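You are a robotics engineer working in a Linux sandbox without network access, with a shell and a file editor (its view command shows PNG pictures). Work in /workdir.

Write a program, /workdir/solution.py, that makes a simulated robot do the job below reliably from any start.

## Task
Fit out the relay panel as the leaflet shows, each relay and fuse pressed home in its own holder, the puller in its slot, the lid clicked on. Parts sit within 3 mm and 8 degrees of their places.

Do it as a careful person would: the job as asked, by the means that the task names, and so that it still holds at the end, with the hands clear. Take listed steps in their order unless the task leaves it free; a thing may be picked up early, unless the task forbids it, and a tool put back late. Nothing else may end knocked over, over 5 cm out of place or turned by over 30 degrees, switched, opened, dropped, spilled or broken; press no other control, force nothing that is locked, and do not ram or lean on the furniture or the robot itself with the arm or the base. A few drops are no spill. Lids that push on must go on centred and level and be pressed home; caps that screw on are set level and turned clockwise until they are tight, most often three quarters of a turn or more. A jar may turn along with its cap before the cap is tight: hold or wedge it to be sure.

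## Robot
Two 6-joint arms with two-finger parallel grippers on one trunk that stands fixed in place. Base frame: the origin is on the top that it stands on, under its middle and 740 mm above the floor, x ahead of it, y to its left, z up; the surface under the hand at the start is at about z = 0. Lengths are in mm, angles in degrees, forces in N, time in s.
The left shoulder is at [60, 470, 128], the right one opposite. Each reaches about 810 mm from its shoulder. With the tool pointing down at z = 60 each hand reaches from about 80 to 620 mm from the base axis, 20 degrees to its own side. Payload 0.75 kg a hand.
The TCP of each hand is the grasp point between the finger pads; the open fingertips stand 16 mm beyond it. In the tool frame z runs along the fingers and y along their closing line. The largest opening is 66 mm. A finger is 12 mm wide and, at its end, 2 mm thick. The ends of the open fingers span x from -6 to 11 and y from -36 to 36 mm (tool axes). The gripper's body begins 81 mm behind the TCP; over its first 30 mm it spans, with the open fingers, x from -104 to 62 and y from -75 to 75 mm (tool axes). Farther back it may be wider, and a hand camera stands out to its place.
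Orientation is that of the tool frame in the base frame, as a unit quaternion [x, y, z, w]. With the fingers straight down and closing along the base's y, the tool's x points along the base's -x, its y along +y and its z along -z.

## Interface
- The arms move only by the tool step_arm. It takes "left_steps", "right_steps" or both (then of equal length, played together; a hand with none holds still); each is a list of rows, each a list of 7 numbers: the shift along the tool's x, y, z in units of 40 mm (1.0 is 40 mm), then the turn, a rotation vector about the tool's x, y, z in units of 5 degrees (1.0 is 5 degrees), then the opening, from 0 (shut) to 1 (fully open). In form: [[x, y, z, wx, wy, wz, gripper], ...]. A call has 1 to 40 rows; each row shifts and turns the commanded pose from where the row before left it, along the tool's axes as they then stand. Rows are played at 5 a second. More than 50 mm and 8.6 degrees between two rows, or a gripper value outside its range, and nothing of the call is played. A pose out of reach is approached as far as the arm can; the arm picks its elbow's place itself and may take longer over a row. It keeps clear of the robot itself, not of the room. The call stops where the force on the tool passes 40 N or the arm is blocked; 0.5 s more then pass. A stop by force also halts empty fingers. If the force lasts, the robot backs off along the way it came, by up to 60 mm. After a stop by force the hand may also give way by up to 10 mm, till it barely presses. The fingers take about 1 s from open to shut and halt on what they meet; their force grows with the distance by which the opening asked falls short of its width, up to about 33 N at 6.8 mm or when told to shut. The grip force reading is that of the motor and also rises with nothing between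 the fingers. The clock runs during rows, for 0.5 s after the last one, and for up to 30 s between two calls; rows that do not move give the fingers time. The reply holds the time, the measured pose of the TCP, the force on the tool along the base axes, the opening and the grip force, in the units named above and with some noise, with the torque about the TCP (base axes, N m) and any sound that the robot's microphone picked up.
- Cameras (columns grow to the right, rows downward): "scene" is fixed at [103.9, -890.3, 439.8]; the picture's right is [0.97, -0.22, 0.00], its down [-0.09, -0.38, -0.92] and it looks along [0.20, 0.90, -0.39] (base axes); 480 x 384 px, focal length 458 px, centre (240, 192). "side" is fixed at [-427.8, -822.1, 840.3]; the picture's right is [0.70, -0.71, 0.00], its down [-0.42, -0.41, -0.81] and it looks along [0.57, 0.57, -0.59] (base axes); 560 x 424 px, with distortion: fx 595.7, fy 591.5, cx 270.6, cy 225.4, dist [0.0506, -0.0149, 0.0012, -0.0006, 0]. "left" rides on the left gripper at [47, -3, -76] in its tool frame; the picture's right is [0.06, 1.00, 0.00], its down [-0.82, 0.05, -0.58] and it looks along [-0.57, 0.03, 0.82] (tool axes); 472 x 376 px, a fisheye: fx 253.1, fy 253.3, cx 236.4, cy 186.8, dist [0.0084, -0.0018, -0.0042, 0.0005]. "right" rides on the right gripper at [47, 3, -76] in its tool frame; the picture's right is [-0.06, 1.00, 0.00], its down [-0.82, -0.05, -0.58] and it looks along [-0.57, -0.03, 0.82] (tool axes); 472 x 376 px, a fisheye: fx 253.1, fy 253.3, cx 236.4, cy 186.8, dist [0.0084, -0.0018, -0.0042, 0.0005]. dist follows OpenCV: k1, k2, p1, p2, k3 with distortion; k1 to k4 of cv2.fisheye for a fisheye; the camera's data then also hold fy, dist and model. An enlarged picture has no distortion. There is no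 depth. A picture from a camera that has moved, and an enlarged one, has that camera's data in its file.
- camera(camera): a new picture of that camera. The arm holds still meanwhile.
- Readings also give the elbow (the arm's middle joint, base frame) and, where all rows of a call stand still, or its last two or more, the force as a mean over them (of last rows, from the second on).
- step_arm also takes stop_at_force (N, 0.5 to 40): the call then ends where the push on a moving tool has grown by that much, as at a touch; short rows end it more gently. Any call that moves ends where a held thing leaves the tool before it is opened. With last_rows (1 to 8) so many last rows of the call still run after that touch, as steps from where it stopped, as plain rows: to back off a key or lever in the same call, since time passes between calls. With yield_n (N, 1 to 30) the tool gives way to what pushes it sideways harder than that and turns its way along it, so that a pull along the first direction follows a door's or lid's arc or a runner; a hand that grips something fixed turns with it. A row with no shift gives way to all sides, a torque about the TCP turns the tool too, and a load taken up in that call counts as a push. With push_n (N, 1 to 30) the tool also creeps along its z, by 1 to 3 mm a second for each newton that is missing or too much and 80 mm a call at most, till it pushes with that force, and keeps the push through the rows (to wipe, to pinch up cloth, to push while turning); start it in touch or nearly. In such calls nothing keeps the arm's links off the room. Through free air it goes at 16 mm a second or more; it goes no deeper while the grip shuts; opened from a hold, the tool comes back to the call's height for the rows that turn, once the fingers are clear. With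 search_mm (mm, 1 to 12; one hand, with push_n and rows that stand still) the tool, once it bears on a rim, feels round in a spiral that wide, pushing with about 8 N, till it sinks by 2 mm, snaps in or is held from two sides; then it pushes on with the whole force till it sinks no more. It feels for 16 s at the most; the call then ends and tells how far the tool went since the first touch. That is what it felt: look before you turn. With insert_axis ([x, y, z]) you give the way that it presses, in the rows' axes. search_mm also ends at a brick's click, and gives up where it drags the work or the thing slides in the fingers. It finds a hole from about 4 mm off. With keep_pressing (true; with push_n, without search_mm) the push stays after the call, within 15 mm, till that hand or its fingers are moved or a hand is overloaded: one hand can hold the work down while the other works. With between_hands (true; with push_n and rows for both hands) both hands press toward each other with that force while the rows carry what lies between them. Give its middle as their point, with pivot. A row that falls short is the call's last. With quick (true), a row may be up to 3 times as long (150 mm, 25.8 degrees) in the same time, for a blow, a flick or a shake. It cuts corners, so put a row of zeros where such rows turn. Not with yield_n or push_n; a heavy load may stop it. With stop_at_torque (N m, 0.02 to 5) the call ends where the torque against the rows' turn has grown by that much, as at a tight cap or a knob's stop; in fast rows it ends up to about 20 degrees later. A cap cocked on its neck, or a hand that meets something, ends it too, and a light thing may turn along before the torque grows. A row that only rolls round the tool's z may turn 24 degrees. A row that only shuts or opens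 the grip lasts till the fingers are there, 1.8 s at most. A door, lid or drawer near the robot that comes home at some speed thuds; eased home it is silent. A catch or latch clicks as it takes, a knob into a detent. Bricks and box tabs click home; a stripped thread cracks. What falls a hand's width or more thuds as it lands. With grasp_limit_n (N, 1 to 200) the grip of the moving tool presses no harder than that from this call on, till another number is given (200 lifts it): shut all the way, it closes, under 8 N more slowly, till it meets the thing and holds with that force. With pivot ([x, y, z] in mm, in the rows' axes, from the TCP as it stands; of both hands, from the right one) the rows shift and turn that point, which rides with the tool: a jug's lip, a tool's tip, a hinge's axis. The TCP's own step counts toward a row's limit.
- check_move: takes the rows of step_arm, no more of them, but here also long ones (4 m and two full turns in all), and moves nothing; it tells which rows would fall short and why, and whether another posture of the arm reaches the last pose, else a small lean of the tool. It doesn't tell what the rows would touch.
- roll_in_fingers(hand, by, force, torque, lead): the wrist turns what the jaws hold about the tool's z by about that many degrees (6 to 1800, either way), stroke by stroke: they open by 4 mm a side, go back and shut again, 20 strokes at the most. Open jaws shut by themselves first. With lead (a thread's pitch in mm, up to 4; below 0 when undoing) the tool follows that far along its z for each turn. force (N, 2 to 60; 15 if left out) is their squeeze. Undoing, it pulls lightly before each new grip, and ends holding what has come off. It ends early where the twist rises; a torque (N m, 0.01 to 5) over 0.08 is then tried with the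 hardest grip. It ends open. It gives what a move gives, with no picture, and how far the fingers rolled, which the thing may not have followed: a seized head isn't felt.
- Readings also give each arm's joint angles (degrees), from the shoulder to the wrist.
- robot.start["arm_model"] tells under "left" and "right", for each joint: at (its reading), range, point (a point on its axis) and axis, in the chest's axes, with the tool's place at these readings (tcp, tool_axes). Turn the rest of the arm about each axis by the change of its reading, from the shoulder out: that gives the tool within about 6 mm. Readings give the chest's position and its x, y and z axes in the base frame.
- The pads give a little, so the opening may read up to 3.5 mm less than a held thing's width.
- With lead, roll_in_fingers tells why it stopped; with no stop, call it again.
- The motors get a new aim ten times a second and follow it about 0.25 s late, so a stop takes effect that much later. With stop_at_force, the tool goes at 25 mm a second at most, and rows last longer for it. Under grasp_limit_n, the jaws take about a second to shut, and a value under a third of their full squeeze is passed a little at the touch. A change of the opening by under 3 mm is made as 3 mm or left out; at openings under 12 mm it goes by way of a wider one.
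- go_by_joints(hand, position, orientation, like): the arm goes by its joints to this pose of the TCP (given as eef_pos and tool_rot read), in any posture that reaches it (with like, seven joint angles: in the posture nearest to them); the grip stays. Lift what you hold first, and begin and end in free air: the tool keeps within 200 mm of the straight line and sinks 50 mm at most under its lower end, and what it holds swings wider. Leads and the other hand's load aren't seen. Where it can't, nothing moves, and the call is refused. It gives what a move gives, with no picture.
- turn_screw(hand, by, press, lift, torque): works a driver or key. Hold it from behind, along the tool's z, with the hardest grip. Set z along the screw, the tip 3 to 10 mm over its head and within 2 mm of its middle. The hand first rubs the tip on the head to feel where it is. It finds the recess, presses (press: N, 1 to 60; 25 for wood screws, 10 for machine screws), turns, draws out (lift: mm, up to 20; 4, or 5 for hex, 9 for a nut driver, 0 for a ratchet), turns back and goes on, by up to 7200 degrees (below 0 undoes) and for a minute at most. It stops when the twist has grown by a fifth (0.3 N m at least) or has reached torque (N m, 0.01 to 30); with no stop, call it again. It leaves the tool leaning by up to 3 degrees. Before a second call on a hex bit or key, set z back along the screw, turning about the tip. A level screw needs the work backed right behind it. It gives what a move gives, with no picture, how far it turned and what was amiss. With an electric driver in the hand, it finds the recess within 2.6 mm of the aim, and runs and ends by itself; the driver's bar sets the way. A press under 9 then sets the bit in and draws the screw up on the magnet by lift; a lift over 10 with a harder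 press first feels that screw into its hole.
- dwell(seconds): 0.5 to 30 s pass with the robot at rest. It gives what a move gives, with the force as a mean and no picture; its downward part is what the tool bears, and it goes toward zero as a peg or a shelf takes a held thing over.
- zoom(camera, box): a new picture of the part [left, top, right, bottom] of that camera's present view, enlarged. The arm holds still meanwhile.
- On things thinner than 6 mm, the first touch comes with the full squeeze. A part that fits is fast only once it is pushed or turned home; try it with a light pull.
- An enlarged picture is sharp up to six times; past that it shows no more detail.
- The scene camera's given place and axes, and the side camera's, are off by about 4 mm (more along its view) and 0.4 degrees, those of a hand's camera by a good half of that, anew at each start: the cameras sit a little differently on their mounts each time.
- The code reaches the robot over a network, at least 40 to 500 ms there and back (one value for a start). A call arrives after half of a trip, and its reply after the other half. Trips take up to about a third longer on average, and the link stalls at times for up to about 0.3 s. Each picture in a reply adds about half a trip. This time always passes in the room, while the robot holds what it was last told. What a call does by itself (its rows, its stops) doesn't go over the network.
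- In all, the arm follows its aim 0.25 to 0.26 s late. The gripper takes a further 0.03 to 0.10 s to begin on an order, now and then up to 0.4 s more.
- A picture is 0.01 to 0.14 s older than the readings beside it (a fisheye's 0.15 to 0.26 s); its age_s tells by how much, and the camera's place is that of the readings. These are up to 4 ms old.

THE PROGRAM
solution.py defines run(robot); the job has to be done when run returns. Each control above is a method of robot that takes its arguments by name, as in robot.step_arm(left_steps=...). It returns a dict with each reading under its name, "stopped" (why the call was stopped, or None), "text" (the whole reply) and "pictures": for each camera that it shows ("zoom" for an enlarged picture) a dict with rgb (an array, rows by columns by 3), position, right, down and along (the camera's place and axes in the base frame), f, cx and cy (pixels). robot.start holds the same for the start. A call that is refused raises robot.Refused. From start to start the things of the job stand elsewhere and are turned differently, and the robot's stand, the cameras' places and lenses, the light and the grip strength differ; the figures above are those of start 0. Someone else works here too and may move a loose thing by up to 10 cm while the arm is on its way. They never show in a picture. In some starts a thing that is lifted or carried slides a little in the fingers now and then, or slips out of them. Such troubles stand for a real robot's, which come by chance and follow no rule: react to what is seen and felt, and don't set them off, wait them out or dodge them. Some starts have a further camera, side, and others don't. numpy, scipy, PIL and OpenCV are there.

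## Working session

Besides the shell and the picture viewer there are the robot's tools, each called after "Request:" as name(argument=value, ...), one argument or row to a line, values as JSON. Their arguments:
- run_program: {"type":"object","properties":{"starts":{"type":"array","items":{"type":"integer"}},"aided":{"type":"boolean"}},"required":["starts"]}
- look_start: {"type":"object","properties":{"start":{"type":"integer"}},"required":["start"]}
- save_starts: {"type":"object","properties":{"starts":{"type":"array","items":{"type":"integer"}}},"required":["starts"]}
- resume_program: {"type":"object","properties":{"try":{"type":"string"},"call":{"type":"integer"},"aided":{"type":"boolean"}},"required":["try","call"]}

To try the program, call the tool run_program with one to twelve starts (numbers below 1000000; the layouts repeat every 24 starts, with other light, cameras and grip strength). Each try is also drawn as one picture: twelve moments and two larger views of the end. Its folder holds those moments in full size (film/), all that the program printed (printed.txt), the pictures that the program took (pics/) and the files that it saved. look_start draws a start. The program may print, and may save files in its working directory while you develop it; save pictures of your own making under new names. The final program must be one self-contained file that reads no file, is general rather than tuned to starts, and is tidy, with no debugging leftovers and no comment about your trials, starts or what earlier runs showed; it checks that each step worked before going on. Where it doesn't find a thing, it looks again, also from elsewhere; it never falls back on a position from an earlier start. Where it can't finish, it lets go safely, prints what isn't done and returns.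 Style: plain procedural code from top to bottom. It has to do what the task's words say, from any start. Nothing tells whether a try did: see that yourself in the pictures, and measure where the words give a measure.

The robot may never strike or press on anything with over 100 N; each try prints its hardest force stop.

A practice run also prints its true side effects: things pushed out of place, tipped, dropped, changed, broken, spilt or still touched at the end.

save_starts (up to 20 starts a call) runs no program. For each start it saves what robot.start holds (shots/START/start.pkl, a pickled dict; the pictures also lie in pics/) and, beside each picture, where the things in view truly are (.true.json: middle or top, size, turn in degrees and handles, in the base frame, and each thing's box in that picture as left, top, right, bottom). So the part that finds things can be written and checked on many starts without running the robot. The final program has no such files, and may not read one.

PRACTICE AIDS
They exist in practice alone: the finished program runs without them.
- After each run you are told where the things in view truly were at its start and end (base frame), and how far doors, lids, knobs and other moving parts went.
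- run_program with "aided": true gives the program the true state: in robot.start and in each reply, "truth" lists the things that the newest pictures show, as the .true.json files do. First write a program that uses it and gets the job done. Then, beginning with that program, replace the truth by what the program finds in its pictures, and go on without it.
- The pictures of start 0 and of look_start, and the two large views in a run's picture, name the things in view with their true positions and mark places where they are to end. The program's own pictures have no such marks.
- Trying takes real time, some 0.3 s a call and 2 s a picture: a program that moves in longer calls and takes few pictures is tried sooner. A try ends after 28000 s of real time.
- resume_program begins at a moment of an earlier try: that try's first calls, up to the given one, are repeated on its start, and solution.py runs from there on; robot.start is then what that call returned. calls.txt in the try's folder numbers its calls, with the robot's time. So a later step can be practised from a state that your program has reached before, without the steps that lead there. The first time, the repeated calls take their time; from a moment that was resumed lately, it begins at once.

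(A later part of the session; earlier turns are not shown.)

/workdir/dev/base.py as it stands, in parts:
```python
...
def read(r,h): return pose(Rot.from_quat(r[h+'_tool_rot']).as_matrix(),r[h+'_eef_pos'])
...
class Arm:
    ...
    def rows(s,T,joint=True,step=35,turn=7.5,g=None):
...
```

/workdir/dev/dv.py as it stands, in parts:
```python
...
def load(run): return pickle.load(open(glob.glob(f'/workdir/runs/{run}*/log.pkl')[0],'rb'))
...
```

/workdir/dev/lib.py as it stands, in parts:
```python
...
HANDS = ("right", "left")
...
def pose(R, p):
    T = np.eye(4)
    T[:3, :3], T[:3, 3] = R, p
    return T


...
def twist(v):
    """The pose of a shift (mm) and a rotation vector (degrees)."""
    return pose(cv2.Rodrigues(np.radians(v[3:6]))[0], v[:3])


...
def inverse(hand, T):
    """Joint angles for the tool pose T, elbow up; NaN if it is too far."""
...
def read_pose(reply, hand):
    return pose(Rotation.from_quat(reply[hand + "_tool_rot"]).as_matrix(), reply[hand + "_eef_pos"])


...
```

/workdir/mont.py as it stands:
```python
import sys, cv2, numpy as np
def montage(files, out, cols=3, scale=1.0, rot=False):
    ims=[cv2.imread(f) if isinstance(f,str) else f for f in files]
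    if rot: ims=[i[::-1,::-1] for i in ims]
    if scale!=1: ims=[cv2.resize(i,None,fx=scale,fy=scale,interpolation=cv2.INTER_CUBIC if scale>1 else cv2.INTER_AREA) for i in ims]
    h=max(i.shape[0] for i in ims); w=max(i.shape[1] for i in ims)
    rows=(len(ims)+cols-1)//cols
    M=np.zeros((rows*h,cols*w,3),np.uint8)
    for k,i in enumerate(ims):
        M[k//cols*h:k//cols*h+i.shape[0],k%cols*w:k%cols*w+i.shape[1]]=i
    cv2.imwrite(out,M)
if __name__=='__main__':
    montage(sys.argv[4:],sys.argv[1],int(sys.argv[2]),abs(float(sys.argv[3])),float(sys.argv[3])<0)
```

```bash
cd /workdir/runs; cut -c1-170 026_start7/trace.txt | head -150
```

```text
58/137 sights 19 0.75 [291.2 -80.8  34. ]
58/137 ===== 0 black relay
63/158 see cube black 1.15 0.18 [199.6 -12.4  13.7]
63/158 move right 6.44 4.40 15 [ 378. -300.   14.]
65/164 there 1.24 [-0.5  0.4 -0.3]
75/174 take right True [ 0.8 -1.2 -0.4] 33.50
76/175 width 26.90 28
88/195 see cube black 1.40 0.14 [ 377.3 -300.7   12.9]
88/195 direct right 0.59 52
90/201 there 1.20 [-0.4  0.7 -0.2]
102/212 take right True [ 0.4 -0.2  0.2] 38
103/213 width 26.80 28
109/229 inspect True 0.97 [ 0.7  0.4 -0.3  0.1 -2.9 -0.6] [0. 0. 0.]
129/248 SOUND heard: snap
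129/248 work True touch [-0.2  1.5  1.6] depths [3.  5.3 7.5 7.6 7.9 9.8] heard 0
149/274 press right 0 [3.  0.4 0.3 0.3 0.2] [-0.6  0. ] [ 3.4  4.8 21.5] heard 0
150/276 ===== 1 yellow relay
154/286 see cube yellow 1.25 0.19 [ 389.6 -470.9   12.5]
154/286 move right 1.44 0.01 0 [ 402. -408.   14.]
156/292 there 1.15 [ 0.1 -0.7  0.1]
167/304 take right True [-1.1  0.2 -0. ] 38
168/305 width 26.80 28
180/328 see cube yellow 1.30 0.22 [ 400.8 -408.9   12.6]
180/328 direct right 0.60 52
183/339 there 1.05 [0.5 0.2 0. ]
196/351 take right True [-0.6 -1.4  0.5] 38
197/352 width 26.90 28
203/366 inspect True 0.95 [ 0.2  0.4  0.9 -0.  -0.8  0.1] [-0.4  0.1  0.3]
225/386 work True touch [-0.   1.   1.3] depths [2.9 4.1 4.8 5.1 5.5 6.5 6.8 6.9 7. ] heard 0
241/409 SOUND heard: snap
243/411 press right 0 [ 2.1  1.1 -0.1 -0.2 -0.3] [-0.5  1.2] [ 7.4 10.9 32. ] heard 0
244/413 ===== 2 grey relay
248/420 see cube grey 1.28 0.24 [ 424.1 -142.7   13.5]
248/420 move right 1.66 0.03 0 [ 402. -288.   14.]
250/431 there 1.11 [-0.7 -0.3 -0.1]
262/442 take right True [-0.4 -0.7 -1.1] 38
263/443 width 26.80 28
275/469 see cube grey 1.09 0.15 [ 400.4 -288.9   13. ]
275/469 direct right 0.59 52
277/476 there 1.05 [-0.3  0.8  0.1]
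280/479 take right False [ 1.8  0.8 27.8] 38
286/490 see cube grey 1.17 0.10 [ 400.2 -288.    14.1]
286/490 direct right 0.59 52
288/496 there 1.06 [-0.3  0.1 -0.3]
300/507 take right True [ 0.2 -0.2 -0.3] 38
301/508 width 26.80 28
307/523 inspect True 1.02 [-1.1  0.7 -0.   0.5 -0.  -0.1] [-0.3  0.1  0.2]
327/542 work True touch [0.2 1.4 1.1] depths [1.8 3.3 4.1 5.5 6.2 7.4 7.4 7.6 7.7] heard 0
342/564 SOUND heard: snap
345/567 press right 0 [ 1.9 -0.  -0.4 -0.5 -0.6] [-0.   0.2] [ 5.   5.9 37.4] heard 0
346/569 ===== 3 small brown relay
350/577 see micro brown 1.38 0.34 [  61.9 -312.1    8.2]
362/592 drag right [-7.8 44.3  0. ] [-0.9 -7.2 -1.1]
367/600 see micro brown 1.35 0.27 [  52.4 -274.8    8.4]
368/600 direct right 1.07 46
370/606 there 1.03 [-0.3 -0.2  0. ]
383/618 take right True [ 0.6  0.9 -0.1] 33
384/619 width 21.90 23
390/636 inspect True 0.91 [-0.4 -0.4  1.5  0.9  0.1 -0.3] [-0.3  0.   0.1]
419/664 work True touch [-0.7 -0.5 -0.6] depths [0.9 2.4 3.9 5.1 5.6 7.2 7.5 7.7 7.9] heard 0
434/686 SOUND heard: snap
437/688 press right 0 [ 2.2 -0.5 -0.6 -0.7 -0.8] [-3.   0.2] [-2.7 -0.7 35.1] heard 0
438/690 ===== 4 small blue relay
442/696 see maxi blue 1.08 0.21 [ 290.5 -213.5   10.2]
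446/702 see micro blue 1.39 0.27 [ 132.2 -284.3    7.7]
447/702 move right 3.18 0.49 15 [ 390.  -348.     7.8]
449/712 there 1.25 [-0.7 -0.4  0.2]
459/721 take right True [ 0.3 -0.   0.3] 33
460/722 width 21.80 23
473/742 see micro blue 1.27 0.26 [ 388.8 -349.1    7.4]
473/742 direct right 0.99 46
475/749 there 1.13 [ 0.6  0.1 -0.1]
486/759 take right True [-0.  -0.6  0.1] 33
487/760 width 21.80 23
493/774 inspect True 0.98 [-0.5 -0.6  0.3 -0.5 -0.1 -0. ] [-0.6  0.2  0.1]
511/792 work False touch [ 0.5 -1.5 -0.2] depths [0.3 0.6] heard 0
515/795 inspect True 0.98 [-0.1  0.4 -0.   1.9  0.2 -0.1] [-0.6  0.4  0.1]
536/814 work True touch [-0.3 -0.8  0.5] depths [1.2 3.  4.6 5.1 5.5 7.2 7.5 7.6 7.8] heard 0
551/836 SOUND heard: snap
554/839 press right 0 [ 1.2 -0.3 -0.3 -0.5 -0.6] [-0.5  1.3] [ 7.1  8.6 32. ] heard 0
555/841 ===== 5 large blue fuse
559/847 see maxi blue 1.34 0.29 [ 291.4 -213.4    9.9]
559/847 move right 10.46 2.00 15 [ 256.  -279.3   21.4]
561/856 there 1.18 [ 0.4 -0.4 -0.3]
568/864 take right True [ 0.3 -0.5  0.4] 39.20
569/865 width 28.10 29.20
588/893 see maxi blue 1.48 0.38 [ 256.  -278.9   22.3]
588/893 direct right 2.96 67
590/899 there 0.94 [-0.2  0.1  0.7]
602/910 take right False [-0.6  1.2  1.8] 39.20
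608/922 see maxi blue 1.42 0.37 [ 256.5 -278.8   23.1]
608/922 direct right 2.78 66
610/928 there 0.91 [-0.1 -0.2 -0.4]
631/947 take right True [0.5 0.1 0.6] 39.20
632/948 width 28.10 29.20
638/964 inspect True 1.00 [-0.3 -2.1  1.5 -1.6 -0.3 -0.5] [-0.2 -0.5 -0.4]
656/980 inspect True 1.03 [-0.2 -0.1  0.1 -0.2 -0.1 -0.6] [-0.1 -0.2 -0.3]
671/995 work True touch [ 0.  -0.2  3.2] depths [ 4.   6.   7.3  7.4  8.2  8.6  9.6  9.9 10.7] heard 0
672/997 SOUND heard: snap
688/1016 press right 0 [ 3.2 -0.1 -0.2 -0.3 -0.2] [-2.5 -0.9] [ 0.5  3.1 30.4] heard 0
689/1018 ===== 6 large orange fuse
693/1024 see maxi orange 1.34 0.33 [  92.5 -202.3    4.4]
695/1024 move right 6.92 1.17 30 [ 378.  -372.     4.5]
697/1031 there 1.36 [-0.5 -0.1  0.1]
712/1045 take right False [0.5 0.4 1.1] 39.20
718/1055 see maxi orange 1.33 0.37 [  92.2 -202.1    3.9]
720/1055 move right 6.93 1.20 30 [ 402.  -300.     4.5]
722/1062 there 1.39 [-0.3 -0.   0.2]
736/1075 STOP right_steps stopped in row 1 (right hand): the force on the tool passed its limit at 47 N (the readings are from after the stop); the commanded pose is now 
736/1075 take right False [1.  0.  1.3] 39.20
742/1086 see maxi orange 1.26 0.34 [  90.8 -202.7    4.8]
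744/1086 move right 7.70 2.19 42 [ 366.  -348.     4.5]
746/1093 there 1.34 [-0.6 -0.1  0.3]
758/1105 STOP right_steps stopped in row 1 (right hand): the force on the tool passed its limit at 46 N (the readings are from after the stop); the commanded pose is now 
758/1105 take right False [1.2 0.3 1.4] 39.20
764/1116 see maxi orange 1.33 0.36 [  91.  -202.7    4.4]
766/1116 move right 7.15 1.26 30 [ 402.  -336.     4.5]
768/1122 there 1.36 [-0.6 -0.2  0.1]
785/1138 take right False [-0.1  0.6  1. ] 39.20
791/1149 see maxi orange 1.34 0.38 [  90.9 -202.8    4.5]
794/1149 move right 8.12 1.18 30 [ 262.  -292.4   21.4]
796/1156 there 1.41 [-0.8 -0.5 -0.1]
810/1169 STOP right_steps stopped in row 1 (right hand): the force on the tool passed its limit at 46 N (the readings are from after the stop); the commanded pose is now 
810/1169 take right False [ 0.8 -0.2  1.1] 39.20
816/1179 see maxi orange 1.34 0.37 [  90.9 -202.7    4.6]
818/1179 move right 8.94 1.89 30 [ 260.  -283.7   21.4]
820/1187 there 1.17 [ 0.5 -0.3  0. ]
839/1204 take right True [1.  0.2 0.6] 39.20
840/1205 STOP right_steps stopped in row 1 (right hand): the force on the tool passed its limit at 58 N (the readings are from after the stop); the commanded pose is now 
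840/1205 width 36.30 29.20
846/1213 see maxi orange 1.35 0.30 [  87.1 -204.     4.5]
849/1213 move right 8.28 3.24 30 [ 366.  -396.     4.5]
851/1223 there 1.38 [-0.8  0.2  0.3]
867/1238 STOP right_steps stopped in row 1 (right hand): the force on the tool passed its limit at 47 N (the readings are from after the stop); the commanded pose is now 
867/1238 take right False [ 0.2 -0.   1.2] 39.20
873/1248 see maxi orange 1.33 0.36 [  86.8 -203.5    4.6]
876/1248 move right 6.31 1.43 30 [ 390.  -384.     4.5]
878/1256 there 1.17 [ 0.3 -0.3  0. ]
896/1272 take right False [0.1 0.5 1. ] 39.20
902/1280 see maxi orange 1.38 0.30 [  87.  -203.8    4.3]
905/1280 move right 9.06 3.87 30 [ 402.  -420.     4.5]
907/1284 there 1.17 [ 0.4 -0.2 -0. ]
922/1298 STOP right_steps stopped in row 1 (right hand): the force on the tool passed its limit at 45 N (the readings are from after the stop); the commanded pose is now 
922/1298 take right False [ 0.5 -0.1  1.2] 39.20
928/1306 see maxi orange 1.35 0.29 [  87.1 -203.9    4.7]
931/1306 move right 8.46 2.77 30 [ 390.  -360.     4.5]
933/1310 there 1.17 [-0.   0.1  0.1]
951/1327 take right False [1.6 0.7 1.1] 39.20
957/1334 see maxi orange 1.37 0.31 [  86.9 -203.9    4.4]
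960/1334 move right 8.53 1.62 30 [ 264.  -279.3   21.4]
```

```bash
cd /workdir/runs; awk '/===== 7/{f=1} f' 026_start7/trace.txt | grep -v -e ' there ' -e width -e 'take.*True' -e ' move ' | sed 's/STOP.*limit at/STOP/; s/(the readings.*//; s/  */ /g' | cut -c1-140 | head -128
```

```text
1003/1391 ===== 7 large red fuse
1007/1400 see maxi red 1.40 0.31 [ 164. -219.7 5. ]
1007/1400 direct right 3.27 52
1024/1420 take right False [ 1.1 -0.3 1. ] 34.70
1030/1431 see maxi red 1.38 0.27 [ 164.1 -219.7 4.6]
1030/1431 direct right 3.30 52
1048/1452 take right False [2.1 0.6 1.1] 34.70
1054/1464 see maxi red 1.36 0.28 [ 164. -219.6 5. ]
1078/1500 see maxi red 1.28 0.24 [ 413.7 -467. 4.3]
1078/1500 direct right 1.52 52
1103/1538 inspect True 1.03 [ 0.1 -1.6 -1. -1.4 0. -0.3] [ 0. -0.3 0.1]
1121/1555 work False touch [-0.1 -0.1 -3.3] depths [-2.2 0.1] heard 0
1125/1558 inspect True 1.02 [-0.1 0.1 0.2 0. 0. -0.2] [-0.1 -0.4 0.1]
1141/1573 work True touch [ 0.7 0.3 -0.9] depths [ 1.2 3.7 6.5 8. 10.3] heard 0
1159/1596 SOUND heard: snap
1161/1598 press right 0 [ 2.2 0.8 -0.3 -0.3 -0.4] [-0.2 0.4] [ 2.4 4.5 34.5] heard 0
1162/1600 ===== 8 large green fuse
1166/1606 see maxi green 1.35 0.27 [ 189.7 -308.4 4.3]
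1190/1642 see maxi green 1.29 0.36 [ 353. -361.5 3.2]
1190/1642 direct right 2.21 57
1207/1664 take right False [-0.3 0.5 1. ] 39.20
1213/1676 see maxi green 1.41 0.24 [ 352.7 -361.9 4.8]
1213/1676 direct right 2.20 57
1234/1709 inspect True 0.82 [ 0. -1.5 1.4 -1.9 -0.1 0.2] [-0.1 -0.3 -0.2]
1263/1736 work True touch [-0.2 0.3 3.7] depths [ 4. 7.3 8. 8.9 10.2 10.9] heard 0
1264/1737 SOUND heard: snap
1288/1765 press right 0 [ 4. -0.1 -0.3 -0.5 -0.5] [0.5 0.2] [ 1. 3.2 31.6] heard 0
1289/1767 ===== 9 small orange fuse
1294/1776 see mini orange 1.33 0.24 [363.2 73.6 2. ]
1316/1808 see mini orange 1.15 0.20 [305. 313.5 2.4]
1316/1808 direct left 1.77 52
1343/1847 inspect True 0.88 [-0.6 -0.6 -1.2 -0.5 0. -0. ] [ 0.2 -0.4 0.1]
1358/1863 work True touch [-0.1 -0.4 0.6] depths [1.8 2.2 4.1] heard 0
1372/1885 SOUND heard: snap
1374/1887 press left 0 [ 3.5 2.8 -0.2 -0.2 -0.2] [-0.5 0.5] [ 0.2 -1.3 32. ] heard 0
1375/1889 ===== 10 small red fuse
1380/1900 see mini red 1.44 0.31 [71.5 0.7 2.7]
1413/1952 see mini red 1.23 0.23 [ 89.6 218.6 2.1]
1414/1952 direct left 1.68 52
1434/1975 STOP 46 N 
1441/1991 see mini red 1.30 0.27 [124.2 -16.9 3.7]
1441/1991 direct left 2.35 46
1469/2036 inspect True 0.92 [-0.6 -0.7 -0.5 -4.1 0. 0. ] [ 0.2 -0.5 0.2]
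1493/2059 work False touch [ 1.3 0.8 -1. ] depths [0.4 0.4 0.7 0.7] heard 0
1497/2061 inspect True 0.91 [-0.4 -1.4 0.4 -6.8 0. -0.2] [ 0.2 -0.2 -0. ]
1522/2085 work True touch [-1.1 -0.3 -0.4] depths [-0. 1.1 1.9 4. ] heard 0
1536/2107 SOUND heard: snap
1538/2109 press left 0 [ 3.7 3. -0.2 -0.3 -0.2] [-0. 0.8] [ 0.6 -2.9 35.4] heard 0
1539/2111 ===== 11 small blue fuse
1543/2117 see mini blue 1.18 0.20 [178.5 239.7 2.3]
1564/2151 see mini blue 1.28 0.29 [234.3 312.5 2.7]
1565/2151 direct left 1.68 52
1585/2183 inspect True 0.83 [-0.4 0.7 -0.2 5. -0.1 -0. ] [ 0.1 -0.3 0.2]
1592/2190 inspect True 0.93 [-0. -0.1 0.1 -1.4 -0.1 -0.1] [ 0.2 -0.1 -0.1]
1612/2207 inspect True 0.92 [-0.3 -1. 0.2 -3.8 -0. 0.1] [ 0.4 -0.3 0.2]
1638/2232 work True touch [ 0.7 0.6 -0.9] depths [0.1 1.4 3.3 3.7 3.8] heard 0
1659/2258 SOUND heard: snap
1661/2260 press left 0 [ 3.9 3.8 -0.2 -0.1 -0.2] [-0.4 -0. ] [ 2.3 -8.9 33. ] heard 0
1662/2262 ===== 12 small yellow fuse
1666/2269 see mini yellow 1.20 0.33 [295.6 364.3 3. ]
1688/2300 see mini yellow 1.21 0.29 [353.8 420.5 2. ]
1688/2300 direct left 1.43 52
1707/2333 inspect True 1.01 [-0.7 -0.2 0.1 1. -0. 0. ] [ 0.2 -0.3 0. ]
1733/2358 work False touch [ 2.3 -0.5 0.9] depths [1.2 1.2 1.2 1.2] heard 0
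1737/2360 inspect True 1.07 [-0.2 -0.6 0.5 -4.2 -0.1 -0. ] [ 0.2 -0.3 0. ]
1754/2377 work True touch [-0.2 0. -0.8] depths [1.6 2.8 3.9] heard 0
1769/2397 SOUND heard: snap
1771/2399 press right 0 [3.8 2.1 0.1 0.1 0. ] [-0.2 -0.2] [ 2.3 4.5 33.6] heard 0
1772/2401 ===== 13 small red fuse
1777/2411 see mini red 1.15 0.19 [ 85.7 219.7 2.5]
1778/2411 direct left 1.91 52
1806/2452 inspect True 0.88 [-0.8 -0.5 -1.8 -1.2 0.1 0.1] [ 0.2 -0.2 0.2]
1829/2473 work True touch [0.8 0.3 0.4] depths [1.5 1.6 3.4 4. ] heard 0
1843/2493 SOUND heard: snap
1846/2496 press right 0 [3.9 1. 0.2 0.1 0. ] [-0.4 0.3] [ 3.5 5.3 34.2] heard 0
1847/2497 ===== 14 small green fuse
1851/2503 see mini green 1.27 0.27 [427.4 -46.5 2.5]
1874/2541 see mini green 1.32 0.21 [ 401.5 -228.4 2.3]
1874/2541 direct right 1.67 52
1890/2560 take right False [ 2.6 -0.9 0.9] 29.10
1896/2571 see mini green 1.38 0.31 [ 401.9 -228.2 2.4]
1896/2571 direct right 1.69 52
1913/2591 take right False [ 2. -0.9 0.7] 29.10
1919/2602 see mini green 1.39 0.31 [ 401.8 -228.4 2.7]
1951/2655 see mini green 1.35 0.27 [ 413.3 -469.2 1.9]
1951/2655 direct right 1.20 52
1966/2684 inspect True 1.00 [-0.2 -1.1 0.4 -0.8 -0. 0.1] [-0.3 0.2 0.1]
1991/2708 work True touch [-0.9 0.7 0.5] depths [0.7 1.5 2.9 3.8 4.2] heard 0
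2006/2731 SOUND heard: snap
2009/2734 STOP 41 N 
2009/2734 press right 0 [ 1.8 -0.1 -0.2 -0.2] [ 0.1 -0.3] [-0.8 -0.2 0.9] heard 0
2010/2736 ===== 15 small white fuse
2015/2746 see mini white 1.08 0.32 [421.6 50.4 2. ]
2046/2790 see mini white 1.03 0.28 [282.1 325.8 2. ]
2046/2790 direct left 1.48 52
2073/2829 inspect True 0.99 [-0.8 -0.3 -0.3 0.1 -0. 0. ] [ 0.1 -0.2 0.1]
2088/2844 work True touch [ 0.3 -0.6 -0.3] depths [0.2 1.1 2.4 4.3] heard 0
2103/2865 SOUND heard: snap
2104/2866 press right 0 [ 3.8 3.1 2.3 -0.1 -0.2] [-0.9 -0.5] [ 0.9 5.4 35.3] heard 0
2105/2868 ===== 16 small blue fuse
2110/2878 see mini blue 1.40 0.32 [328.6 52.6 7.4]
2117/2891 drag left [-7.8 44.3 0. ] [ 0.2 -1.4 -5.5]
2122/2898 see mini blue 1.14 0.17 [324. 72.3 5.4]
2160/2944 see mini blue 1.25 0.31 [318.4 382.3 2. ]
2160/2944 direct left 1.53 52
2188/2984 inspect True 0.81 [-0.9 -0.9 0.4 -4. 0. 0.1] [ 0.1 -0. -0.2]
2215/3010 SOUND heard: snap
2215/3010 work True touch [ 1.8 0.1 -0. ] depths [0.3 0.2 1.6 3.7 7.2] heard 0
2234/3035 press right 0 [ 0.1 0.1 -0.2 -0.3 -0.3] [ 0.6 -0.1] [ 3.9 2.5 35.1] heard 0
2235/3036 ===== 17 small purple fuse
2240/3045 see mini purple 1.36 0.23 [343.7 247.1 2.8]
2273/3093 see mini purple 1.18 0.23 [284.6 332. 2. ]
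2273/3093 direct left 1.68 52
2293/3117 take left False [0.7 0.3 0.8] 29.10
2299/3128 see mini purple 1.33 0.29 [284.4 331.5 2.3]
2299/3128 direct left 1.68 52
2327/3168 inspect True 0.83 [-0.5 -0.6 0.2 -2. -0. 0.1] [ 0.3 -0.2 -0.3]
2346/3185 inspect True 0.88 [-0.4 -0.4 0.6 -2.3 0.1 -0.1] [ 0.4 0.1 -0.4]
2371/3209 work True touch [-1.4 -0.7 0.5] depths [1.1 1.4 3.4 3.9] heard 0
2385/3230 SOUND heard: snap
2387/3231 press right 0 [ 3.8 2.9 -0.1 -0.3 -0.4] [-0.2 -0.3] [ 1.2 2.3 36.2] heard 0
2388/3233 ===== 18 fuse puller
2393/3244 upright puller 0.47 [-1.1 -2. 0. 0. 0. 1.4]
2395/3247 upright puller 0.46 [-1.3 -1.9 -0.2 0. 0. 1.3]
2395/3247 SURVEY
2434/3323 see puller white 0.35 0.00 [ 271.7 -225.8 -11.2]
2436/3326 see puller white 0.47 0.01 [ 267.6 -226.5 -5.8]
2440/3336 see puller white 0.32 0.00 [ 90.4 -221.8 7.2]
```

```bash
cd /workdir/runs; cat > /workdir/dev/tr.sh <<'E'
#!/bin/bash
# tr.sh folder from count
awk -v p="===== $2 " 'index($0,p){f=1} f' /workdir/runs/$1/trace.txt | grep -v -e ' there ' -e width -e 'take.*True' -e ' move ' -e 'direct' | sed 's/STOP.*limit at/STOP/; s/(the readings.*//; s/  */ /g; s/\[ /[/g; s/ \]/]/g; s/ heard 0//; s/^\([0-9]*\)\/[0-9]*/\1/' | cut -c1-130 | head -$3
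E
chmod +x ../dev/tr.sh; for s in 0 3; do grep ===== 026_start$s/trace.txt | awk '{printf "%s:%s ",$3,$1}'; echo; for k in 'take.*False' 'take.*True' 'work False' 'work True' STOP LOST SURVEY inspect; do echo -n "$k $(grep -c "$k" 026_start$s/trace.txt); "; done; echo; done; ../dev/tr.sh 026_start3 5 45; grep 'take.*False' 026_start3/trace.txt | awk '{print $NF, $(NF-1)}' | cut -d' ' -f2 | tr -d ']' | sort -n | uniq -c | tr '\n' ';' | tr -s ' '
```

```text
0:64/139 1:173/274 2:791/988 3:897/1127 4:1707/1987 5:1888/2224 6:2026/2406 7:2343/2796 8:2422/2901 9:2516/3023 10:2599/3133 11:2687/3245 12:2799/3384 13:2868/3470 14:2960/3587 15:3306/4078 16:3434/4258 17:4543/5536 18:4716/5755 1:4827/5966 6:4958/6103 16:5204/6432 18:5210/6443 
take.*False 13; take.*True 68; work False 57; work True 21; STOP 1; LOST 0; SURVEY 8; inspect 111; 
0:64/154 1:322/496 2:460/685 3:799/1146 4:1202/1675 5:1475/2019 6:1717/2442 7:2018/2896 8:2278/3348 9:2720/4008 10:3007/4444 11:3291/4899 12:3568/5361 13:3640/5466 14:3820/5725 15:4139/6203 16:4578/6977 17:4827/7346 18:5142/7857 5:5250/8081 6:5505/8523 7:5835/9151 8:6133/9642 9:6422/10091 10:6686/10505 11:6980/10917 14:7190/11248 15:7450/11653 17:7895/12438 18:8152/12827 
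take.*False 190; take.*True 78; work False 18; work True 8; STOP 2; LOST 2; SURVEY 17; inspect 58; 
1475 ===== 5 large blue fuse
1479 see maxi blue 1.30 0.27 [375.7 -116.4 4.4]
1500 see maxi blue 1.49 0.38 [257.8 -200.7 23.]
1512 take left False [-1.1 -0.3 14.2] 39.20
1519 see maxi blue 1.45 0.39 [257.9 -200.7 23.]
1538 take left False [1.2 0.7 0.7] 39.20
1545 see maxi blue 1.37 0.35 [258.1 -200.7 22.7]
1568 see maxi blue 1.27 0.27 [393.5 -181.8 4.1]
1575 take left False [0.4 0.4 16.2] 39.20
1582 see maxi blue 1.34 0.31 [393.5 -181.7 4.6]
1590 take left False [0.2 -0.1 15.] 39.20
1597 see maxi blue 1.31 0.29 [393.4 -181.6 4.7]
1605 take left False [0.6 0.5 14.9] 39.20
1612 see maxi blue 1.27 0.28 [393.5 -181.5 4.5]
1635 see maxi blue 1.30 0.30 [163. -226.9 4.6]
1645 take left False [1.6 -0.5 4.6] 39.20
1652 see maxi blue 1.33 0.32 [163. -227. 4.2]
1669 take left False [0.8 -1.1 9.] 39.20
1676 see maxi blue 1.26 0.32 [163. -227. 4.6]
1696 take left False [0.5 -0.6 1.] 39.20
1703 see maxi blue 1.29 0.29 [163. -227. 4.6]
1715 take left False [-0.4 -0.2 6.6] 39.20
1717 ===== 6 large orange fuse
1721 see maxi orange 1.26 0.33 [185. 18.2 4.5]
1750 see maxi orange 1.23 0.23 [389.3 345.4 4.8]
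1766 take left False [-0.3 0.7 1.] 39.20
1772 see maxi orange 1.36 0.32 [389.7 345.5 4.7]
1789 take left False [-0. 0.7 1.1] 39.20
1795 see maxi orange 1.36 0.32 [389.9 345.8 5.1]
1819 see maxi orange 1.40 0.31 [426.3 467.1 4.5]
1839 take left False [1.1 -1.2 1.] 39.20
1845 see maxi orange 1.30 0.25 [426.1 467.3 4.3]
1862 take left False [1.6 1.3 1.4] 39.20
1868 see maxi orange 1.29 0.27 [426.3 467.4 4.1]
1888 take left False [1.5 0.8 1.3] 39.20
1894 see maxi orange 1.29 0.28 [426.1 467.5 4.1]
1916 see maxi orange 1.35 0.31 [413.8 382.5 4.4]
1932 take left False [0.2 -0.8 1.2] 39.20
1938 see maxi orange 1.33 0.25 [413.8 382.7 4.4]
1956 take left False [0.6 0.3 1.] 39.20
1962 see maxi orange 1.33 0.30 [414. 382.6 4.3]
1981 take left False [1.8 0.4 1.2] 39.20
1987 see maxi orange 1.36 0.32 [414. 382.6 5.1]
2018 ===== 7 large red fuse
2023 see maxi red 1.36 0.25 [155.6 -129.5 5.1]
 32 ; 4 0.6; 3 0.7; 10 0.8; 18 0.9; 26 1.1; 28 1.2; 18 1.3; 11 1.4; 4 1.5; 2 1.6; 2 1.8; 3 1.9; 1 2.; 1 2.1; 1 2.2; 1 2.3; 1 2.5; 1 4.2; 1 4.6; 1 5.2; 1 6.5; 1 6.6; 1 6.9; 1 12.9; 1 13.2; 1 14.2; 1 14.6; 1 14.9; 1 15.8; 1 16.2; 1 16.5; 1 17.5; 1 22.4; 1 22.8; 1 22.9; 1 23.1; 1 23.6; 1 24.6; 1 24.8; 1 26.5; 1 27.8;
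```

```bash
cd /workdir/dev; cat > lg.py <<'E'
import sys,pickle,numpy as np
from scipy.spatial.transform import Rotation
np.set_printoptions(precision=1,suppress=True,linewidth=200)
L=pickle.load(open(f'/workdir/runs/{sys.argv[1]}/log.pkl','rb'))['log']
for a,b in zip(sys.argv[2::2],sys.argv[3::2]):
  prev=None
  for e in L[int(a)-2:int(b)]:
    r=e['r']; k=[k for k in e['kw'] if k.endswith('steps')]
    if not k or e['name']!='step_arm': print(e['n'],e['name']); continue
    h=k[0][:-6]; R=Rotation.from_quat(r[h+'_tool_rot']).as_matrix(); p=np.array(r[h+'_eef_pos'])+R@[3.2,0,12.5]; rows=np.array(e['kw'][k[0]])
    d=R@(rows[:,:3].sum(0)*40+np.cross(np.radians(rows[:,3:6].sum(0)*5),[3.2,0,12.5]))
    if prev is not None: print(e['n'],h[0],len(rows),'cmd',d,'got',p-prev,'F',np.array(r[h+'_contact_force']).round(),r[h+'_grip_width'])
    prev=p
  print(p,r[h+'_joint angles'])
E
python3 lg.py 026_start3 1571 1575 1754 1766
```

```text
1571 zoom
1572 l 2 cmd [ 7.2  4.  11. ] got [ 0.6  1.9 -4.5] F [  8. -11.  -2.] 39.1
1573 l 1 cmd [ 1.  -0.4 -1.2] got [1.1 0.8 0.2] F [ 5. -8. -2.] 39.1
1574 l 1 cmd [ 0.4 -0.8 -1.3] got [ 0.2 -0.5  1.1] F [-2.  4. -1.] 39.1
1575 l 1 cmd [ 0.3 -0.5 -2.1] got [ 0.8 -0.5  2. ] F [-4.  5. -1.] 39.1
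[ 392.8 -175.    16.8] [58.0, 57.6, 0.0, 48.6, 34.6, 30.1, -43.7]
1754 l 1 cmd [-0.1  1.2 -3.5] got [-0.4  1.1 -3.1] F [ 1. -0.  2.] 39.1
1755 l 1 cmd [ 0.2  0.5 -1.7] got [ 0.3  0.2 -2.1] F [1. 0. 2.] 39.1
1756 l 1 cmd [ 0.   0.4 -3.5] got [ 0.  -0.3 -4. ] F [ 1. -1.  2.] 39.1
1757 l 1 cmd [ 0.   0.5 -3.5] got [-0.2  1.5 -3.4] F [ 1. -0.  2.] 39.1
1758 l 1 cmd [ 0.2 -0.3 -2.9] got [ 0.1  0.1 -2.2] F [ 1. -0.  3.] 39.1
1759 l 1 cmd [ 0.1 -0.4 -1.3] got [-0.2 -0.1 -0.7] F [0. 1. 5.] 39.2
1760 l 1 cmd [ 0.3 -0.3 -0.8] got [0.1 0.1 0. ] F [-3.  2.  9.] 39.2
1761 l 1 cmd [ 0.2 -0.4 -0.8] got [ 0.   0.1 -0.1] F [-4.  2. 11.] 39.2
1762 l 1 cmd [ 0.2 -0.4 -0.8] got [-0.  0. -0.] F [-5.  2. 11.] 39.2
1763 l 1 cmd [ 0.2 -0.4 -0.8] got [0. 0. 0.] F [-7.  4. 14.] 39.2
1764 l 1 cmd [ 0.2 -0.4 -0.8] got [ 0. -0.  0.] F [-6.  5. 14.] 39.2
1765 l 1 cmd [ 0.2 -0.4 -0.8] got [0.  0.1 0. ] F [-10.   6.  18.] 39.2
1766 l 1 cmd [ 0.2 -0.4 -0.8] got [ 0.1 -0.  -0.1] F [-11.   7.  19.] 39.1
[387.5 346.3  12.2] [-8.4, 19.5, 0.0, 127.9, 66.0, 62.7, -141.8]
```

```bash
cd /workdir/dev; python3 lg.py 026_start3 1569 1571 1583 1590 1640 1645; python3 - <<'E'
import pickle
L=pickle.load(open('/workdir/runs/026_start3/log.pkl','rb'))['log']
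print(L[1569]['r']['text'][:700]); print(len(L[1569]['kw']['left_steps']),L[1568]['r']['clock'],L[1569]['r']['clock'],L[1571]['r']['clock'],L[1572]['r']['clock'])
E
```

```text
1568 zoom
1570 l 25 cmd [-283.5 -634.4    6.3] got [ 104.3  267.1 -218.7] F [-3.  4.  1.] 39.1
1571 zoom
clock: 2185.3
left_eef_pos: [388.8, -169.2, 28.4]
left_tool_rot: [0.575, 0.7, -0.276, 0.32]
left_contact_force: [-2.9, 4.5, 1.2]
left_mean force: [-5.48, 8.27, 1.44]
left_wrist_torque: [0.08, 0.05, -0.04]
left_grip_width: 39.1
left_gripper_force: 0.1
left_joint angles: [58.2, 57.8, 0.0, 47.7, 33.9, 31.1, -43.1]
left_elbow: [211.0, 227.0, 237.0]
right_eef_pos: [289.4, -444.5, 250.2]
right_tool_rot: [0.027, 1.0, 0.014, 0.0]
right_contact_force: [-0.6, 0.8, -3.1]
right_mean force: [0.11, 1.1, -2.0]
right_wrist_torque: [0.03, -0.02, -0.07]
right_grip_width: 66.1
right_gripper_force: 0.1
right_joint angles: [5.0, -24.3, 0.0, 109.7, 1.6, 94.4, 8.2]
right_elbow: [-9.0, -475.8, 426.0]
left joints al
25 2179.4 2185.3 2187.0 2188.0Traceback (most recent call last):
  File "/workdir/dev/lg.py", line 14, in <module>
    print(p,r[h+'_joint angles'])
            ~^^^^^^^^^^^^^^^^^^^
KeyError: 'left_joint angles'
```

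```bash
cd /workdir/dev; sed -i "s/print(p,r\[h+'_joint angles'\])/print(p,r.get(h+'_joint angles'))/" lg.py; python3 lg.py 026_start3 1586 1590 1638 1645;  cat > lg2.py <<'E'
import sys,pickle,numpy as np
from dv import *
np.set_printoptions(precision=1,suppress=True,linewidth=200)
L=pickle.load(open(f'/workdir/runs/{sys.argv[1]}/log.pkl','rb'))['log']
a,b=int(sys.argv[2]),int(sys.argv[3]); st=pickle.load(open(f'/workdir/shots/{sys.argv[1].split("start")[1]}/start.pkl','rb'))
C={h:read_pose(st,h) for h in HANDS}
for e in L[:b]:
    r=e['r']
    if e['name']=='go_by_joints': C[e['kw']['hand']]=pose(Rotation.from_quat(e['kw']['orientation']).as_matrix(),e['kw']['position'])
    if e['name']!='step_arm': continue
    h=[k for k in e['kw'] if k.endswith('steps')][0][:-6]
    for row in e['kw'][h+'_steps']: C[h]=C[h]@twist(np.r_[np.array(row[:3])*40,np.array(row[3:6])*5])
    if r['stopped'] or 'out of reach' in r['text']: C[h]=read_pose(r,h)
    if e['n']>=a: print(e['n'],h[0],len(e['kw'][h+'_steps']),r['clock'],'cmd',np.degrees(inverse(h,C[h])).round(2).tolist(),'q-cmd',np.degrees(inverse(h,read_pose(r,h))-inverse(h,C[h])).round(2).tolist())
E
python3 lg2.py 026_start3 1569 1576
```

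```text
1585 zoom
1587 l 1 cmd [-0.6  0.6 -3.5] got [-0.3  0.3 -2.3] F [ 5. -7. -0.] 39.1
1588 l 1 cmd [-0.5  0.4 -3.5] got [-0.2  0.2 -1.6] F [ 4. -7. -1.] 39.1
1589 l 1 cmd [-0.3  0.3 -3.3] got [-0.3  0.4 -0.9] F [ 4. -6. -1.] 39.1
1590 l 1 cmd [-0.2  0.  -2.7] got [-0.1 -0.2  0. ] F [ 1. -1. -0.] 39.1
[ 392.5 -175.7   15.8] [57.9, 57.5, 0.0, 49.8, 37.6, 28.5, -47.0]
1638 zoom
1639 l 2 cmd [ 6.4 -3.  -1.6] got [ 0.7 -5.8 -1.4] F [-1.  4.  2.] 39.1
1640 l 1 cmd [ 0.1  0.6 -2.5] got [ 0.9 -0.7 -0.1] F [-1.  4.  2.] 39.1
1641 l 1 cmd [-0.5  1.  -2.4] got [ 0.  -1.   0.7] F [-0. -2.  1.] 39.1
1642 l 1 cmd [-0.5  1.6 -2.9] got [-0.6  2.9 -6.6] F [ 1. -4.  1.] 39.1
1643 l 1 cmd [-0.1 -0.2 -3.5] got [ 0.5 -0.6  0.2] F [-0. -1.  2.] 39.1
1644 l 1 cmd [-0.4  0.2 -3.5] got [ 0.1  0.2 -3.8] F [-0.  0.  2.] 39.1
1645 l 1 cmd [-0.5  0.  -3.5] got [ 0.6 -0.6 -0.5] F [ 1. -2.  1.] 39.1
[ 164.4 -221.3    6.9] [73.2, 55.5, 0.0, 55.6, 53.7, 36.3, -71.7]
1569 r 13 2179.4 cmd [4.92, -24.86, 108.53, 1.31, 95.7, 8.14] q-cmd [0.12, 0.5, 1.48, 0.3, -1.43, 0.11]
1570 l 25 2185.3 cmd [58.56, 56.85, 48.2, 34.84, 30.4, -43.1] q-cmd [-0.35, 0.87, -0.29, -1.0, 0.58, 0.05]
1572 l 2 2187.0 cmd [57.88, 55.21, 49.99, 36.5, 29.21, -44.42] q-cmd [0.24, 2.35, -0.81, -1.58, 0.62, 0.59]
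1573 l 1 2188.0 cmd [57.81, 55.56, 49.52, 36.45, 29.34, -44.39] q-cmd [0.2, 1.94, -0.25, -1.5, 0.48, 0.59]
1574 l 1 2189.0 cmd [57.82, 55.94, 49.02, 36.31, 29.43, -44.22] q-cmd [0.19, 1.58, 0.02, -1.44, 0.5, 0.37]
1575 l 1 2190.0 cmd [57.83, 56.29, 48.74, 36.37, 29.37, -44.29] q-cmd [0.14, 1.25, -0.07, -1.69, 0.76, 0.59]
1576 l 1 2191.1 cmd [57.83, 56.29, 48.74, 36.37, 29.37, -44.29] q-cmd [0.19, 1.2, -0.03, -1.74, 0.49, 0.69]
```

```bash
cd /workdir/dev; cat > lg3.py <<'E'
import sys,pickle,re,numpy as np
from scipy.spatial.transform import Rotation
np.set_printoptions(precision=1,suppress=True,linewidth=200)
for run in sys.argv[1:]:
    L=pickle.load(open(f'/workdir/runs/{run}/log.pkl','rb'))['log']; T=open(f'/workdir/runs/{run}/trace.txt').read().split('\n')
    free=[];lagmax=[];ends=[]
    for a,b in zip(T,T[1:]):
        if ' there ' in a and ' take ' in b:
            i,j=int(a.split('/')[0]),int(b.split('/')[0]); h=b.split()[2]; zend=float(b.split('[')[1].split(']')[0].split()[2]); Z=[];F=[];c=[]
            for e in L[i:j]:
                r=e['r']
                if e['name']!='step_arm': continue
                R=Rotation.from_quat(r[h+'_tool_rot']).as_matrix(); Z.append((np.array(r[h+'_eef_pos'])+R@[3.2,0,12.5])[2]); F.append(r[h+'_contact_force'][2]); c.append((R@np.array(e['kw'][h+'_steps'])[:,:3].sum(0)*40)[2])
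            if len(Z)<3: continue
            Z=np.array(Z)-Z[-1]+zend; F=np.array(F); m=Z>3
            if m.any(): free.append((F[m].min(),F[m].max(),(F[m]-F[0]).max()))
            if 'False' in b and zend<2.6: ends.append((zend,F[-1],F[-1]-F[m][-1] if m.any() else 0))
            if 'True' in b: lagmax.append((F[-1],))
    f=np.array(free); print(run,len(f),'free Fz min/max/rise pct',np.percentile(f,[1,50,90,99,100],axis=0).T.tolist().__repr__()[:0],np.percentile(f,[1,50,90,99,100],axis=0).T,'stalled',np.percentile(ends,[0,10,50,90,100],axis=0).T,'ok',np.percentile(lagmax,[10,50,90,100]))
E
python3 lg3.py 026_start0 026_start3 026_start7
```

```text
026_start0 81 free Fz min/max/rise pct  [[-3.5  1.1  1.7  2.1  2.2]
 [ 1.3  2.4  2.8  3.1  3.1]
 [ 0.   0.5  2.6  5.5  6. ]] stalled [[ 0.6  0.8  1.3  1.7  2.3]
 [ 2.1  9.  11.2 13.8 14.7]
 [ 0.6  7.2  9.9 12.  12.3]] ok [ 1.3  2.2  4.8 13.4]
026_start3 268 free Fz min/max/rise pct  [[-2.7  1.1  1.9  2.3  2.4]
 [-0.2  2.6  3.1  3.7  4. ]
 [ 0.   0.6  1.9  4.1  4.7]] stalled [[ 0.6  0.8  1.1  1.5  2.5]
 [ 1.7  4.5 13.2 21.7 28. ]
 [-0.6  3.2 11.2 19.5 25.7]] ok [ 1.5  4.4 15.  28.6]
026_start7 52 free Fz min/max/rise pct  [[-3.1  1.1  2.   2.2  2.2]
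 [ 1.6  2.7  3.3  4.5  5.7]
 [ 0.   0.5  2.4  5.3  5.7]] stalled [[ 0.7  0.9  1.1  1.5  1.8]
 [ 2.2  8.9 23.2 30.2 31.8]
 [ 0.   7.  21.4 28.1 29.1]] ok [ 1.8  3.4 18.2 32.7]
```

```bash
cd /workdir/dev; ./tr.sh 026_start0 1 42; echo; ./tr.sh 026_start0 16 40
```

```text
173 ===== 1 yellow relay
178 see cube yellow 1.18 0.13 [338.4 -171. 19.]
205 see cube yellow 1.24 0.18 [462.8 -395.9 13.]
225 inspect True 0.93 [0.2 1.2 1.9 -0.2 -1.7 -0.3] [0. 0.3 0.2]
238 work False touch [-0. -0.2 -0.3] depths [-0.1 -0.1]
242 inspect True 0.97 [-0.3 0.1 -0.1 -0.1 1.2 0.1] [-0. -0.1 0.1]
249 inspect True 0.93 [0.2 0. -0.1 0.1 -1.2 -0.3] [-0.1 0. -0.]
266 work False touch [-0.6 -0.2 0.9] depths [0.9 1.]
270 inspect True 1.01 [0.1 0.2 0.4 0.4 -0.1 -0.] [-0.1 -0. 0.]
282 work False touch [-0.8 -0.7 -0.1] depths [0. 0.1]
286 inspect True 0.95 [-0.4 0. 0. -0. 1.8 0.] [-0.1 0.3 -0.]
295 inspect True 0.98 [0.3 0.2 -0.3 0.5 -1.5 0.3] [-0.1 -0.2 0.3]
318 work False touch [-1.3 -2.2 0.3] depths [0.3 0.2]
333 see cube yellow 1.23 0.19 [449.6 -457.7 12.7]
339 take right False [0.1 -0.1 24.1] 38
345 see cube yellow 1.24 0.20 [449.5 -457.6 12.6]
372 see cube yellow 1.18 0.18 [462.5 -431.1 12.7]
376 see cube yellow 1.19 0.18 [462.3 -430.9 13.4]
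380 see cube yellow 1.16 0.18 [462.4 -431. 12.7]
384 see cube yellow 1.18 0.17 [462.5 -431.1 12.9]
412 see cube yellow 1.21 0.16 [460.1 -463.9 12.9]
433 inspect True 0.90 [-2.2 1.4 0.6 -0.3 0. -0.5] [-0.1 0.3 0.3]
456 work False touch [0.4 1.3 0.7] depths [0.7 0.8]
460 inspect True 0.90 [-0.1 0.1 -0.1 0.1 0.3 0.2] [-0.1 0.2 -0.]
484 work False touch [0.2 1.2 0.9] depths [0.9 1.1]
488 inspect True 0.89 [0.1 0. 0.2 0.1 0.1 -0.] [-0.1 0.3 0.2]
503 work False touch [-0.8 -0.1 -0.4] depths [-0.4 -0.3]
507 inspect True 0.92 [0.1 0.2 -0.1 0.4 -1.5 0.2] [-0.2 0.2 0.1]
517 inspect True 0.91 [-0.4 0. 0.1 0.1 1.9 0.2] [0.1 0.1 0.1]
540 work False touch [0. 1.2 0.2] depths [0.7 1.4]
544 inspect True 0.92 [0.3 0.1 -0.1 0.1 -1.4 0.] [0.1 0.2 -0.]
558 work False touch [-0.5 1.1 0.1] depths [0.1 0.2]
573 see cube yellow 1.26 0.18 [474.2 -429.8 12.5]
594 inspect True 0.91 [-0.5 1.4 1.4 -0.2 -0.1 0.] [-0. 0.2 0.1]
616 work False touch [0. 1.9 -0.1] depths [0. 0.]
620 inspect True 0.89 [0.1 0.1 0.1 0.2 0.5 -0.] [-0.2 0.4 0.2]
642 work False touch [0.4 1. 0.5] depths [0.6 0.6]
646 inspect True 0.89 [0.3 0. -0.2 0.1 -1.5 -0.1] [-0.2 0.2 0.1]
670 work False touch [-1.9 0.1 0.5] depths [0.5 0.5]
674 inspect True 0.90 [-0.1 0.2 0.2 0.3 0.1 0.3] [0.3 -0. -0.1]
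696 work False touch [-1. 0.7 0.3] depths [0.4 0.5]
700 inspect True 0.92 [-0. 0.1 -0.2 0.2 -0. -0.] [0.2 0.3 0.1]

3434 ===== 16 small blue fuse
3439 see mini blue 1.40 0.34 [395.8 99. 2.1]
3460 see mini blue 1.14 0.20 [366.3 408.1 2.4]
3480 inspect True 0.97 [-0.1 0.2 -0.2 -1.5 0. -0.1] [0.3 -0.5 0.1]
3499 inspect True 0.92 [-0.2 -0. 0.4 0.6 -0. 0.] [0.5 -0.2 -0.1]
3509 inspect True 0.90 [0.1 0.1 -0. 0.4 0. -0.] [0.3 -0.4 0.2]
3534 work False touch [-1.1 -0.4 -0.4] depths [0.8 0.9 1. 1.3]
3538 inspect True 0.91 [0.1 -0.9 -0. -4. -0. -0.] [0.2 -0.1 0.1]
3564 work False touch [2.2 -0.3 0.1] depths [0.4 0.4 0.4 0.4]
3568 inspect True 0.83 [-0.4 0.1 0.3 1. 0.1 0.] [0.4 -0.2 -0.]
3578 inspect True 0.90 [0.2 0.3 -0.2 1.6 0. 0.] [0.3 -0.2 -0.]
3606 see mini blue 1.21 0.26 [343. 394.4 1.8]
3629 inspect True 0.85 [-0.1 0.1 0.5 -2. 0. 0.1] [0.2 -0.3 -0.1]
3653 work False touch [-2. -0.7 -0.1] depths [-0.1 0.7 0.8 1.]
3657 inspect True 0.82 [-0.1 -0.8 0.1 -2.7 0. -0.] [0.4 -0.3 0.1]
3668 inspect True 0.81 [-0.1 0.3 -0.1 1.9 0. 0.1] [0.3 0. 0.]
3677 inspect True 0.81 [0. 0.1 0.2 0.5 -0.1 0.1] [0.2 -0.3 -0.]
3689 inspect True 0.86 [-0.4 -2.4 0.7 -12. -0. 0.1] [0.2 -0.1 -0.1]
3708 inspect True 0.88 [-0. 0.1 0.1 1.3 -0. 0.1] [0.3 -0.1 0.]
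3725 see cube grey 0.08 0.00 [344.2 394.3 15.5]
3727 see cube grey 0.28 0.13 [323.4 362.7 13.5]
3727 SURVEY
3766 see mini blue 1.32 0.30 [262.3 -110.8 40.]
3790 see mini blue 1.18 0.18 [389.6 -349.3 3.1]
3806 inspect True 1.03 [-1.1 -2.3 -0.1 -3.6 -0. 0.2] [0. 0.3 -0.2]
3816 inspect True 0.90 [-0.3 0.1 0.2 0.1 -0.1 0.1] [0. 0.1 -0.2]
3840 work False touch [0.1 0.2 -0.5] depths [-0.1 0.4 0.6 1.9]
3844 inspect True 0.99 [0.1 0.9 -0.1 4.5 -0.1 0.2] [-0. -0. -0.2]
3868 work False touch [-0.7 -1.5 0.7] depths [0.6 0.7 1.3 1.4]
3872 inspect True 0.82 [-0.1 1.4 0.1 6. 0.1 0.1] [-0.1 0.1 -0.1]
3896 work False touch [-1.8 -1.5 -0.6] depths [0.4 0.4 0.6 0.8]
3900 inspect True 0.87 [0.2 2.5 -0.4 13.6 -0.1 0.] [0. 0. -0.1]
3912 see mini blue 1.34 0.27 [363.9 -382.2 2.9]
3927 inspect True 0.92 [-0.3 -0.5 0.6 -1.4 0. 0.1] [-0.1 0.3 0.]
3943 work False touch [-0.7 -1.2 0.4] depths [0.8 0.9 1.7 1.8]
3947 inspect True 0.87 [-0.2 1.5 0.2 7.9 -0.1 0.1] [0.2 -0. -0.2]
3971 work False touch [-0.9 -0.1 -0.3] depths [0.8 1.1 1.3 1.8]
3975 inspect True 1.02 [-0.6 1. 0.2 5.8 -0.2 0.3] [0. -0.2 -0.2]
4001 work False touch [-1. -0.2 1.] depths [1.4 2. 2. 2.]
4005 inspect True 0.86 [-0.1 1.2 0.4 7.1 -0. 0.1] [-0.1 -0.3 -0.4]
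```

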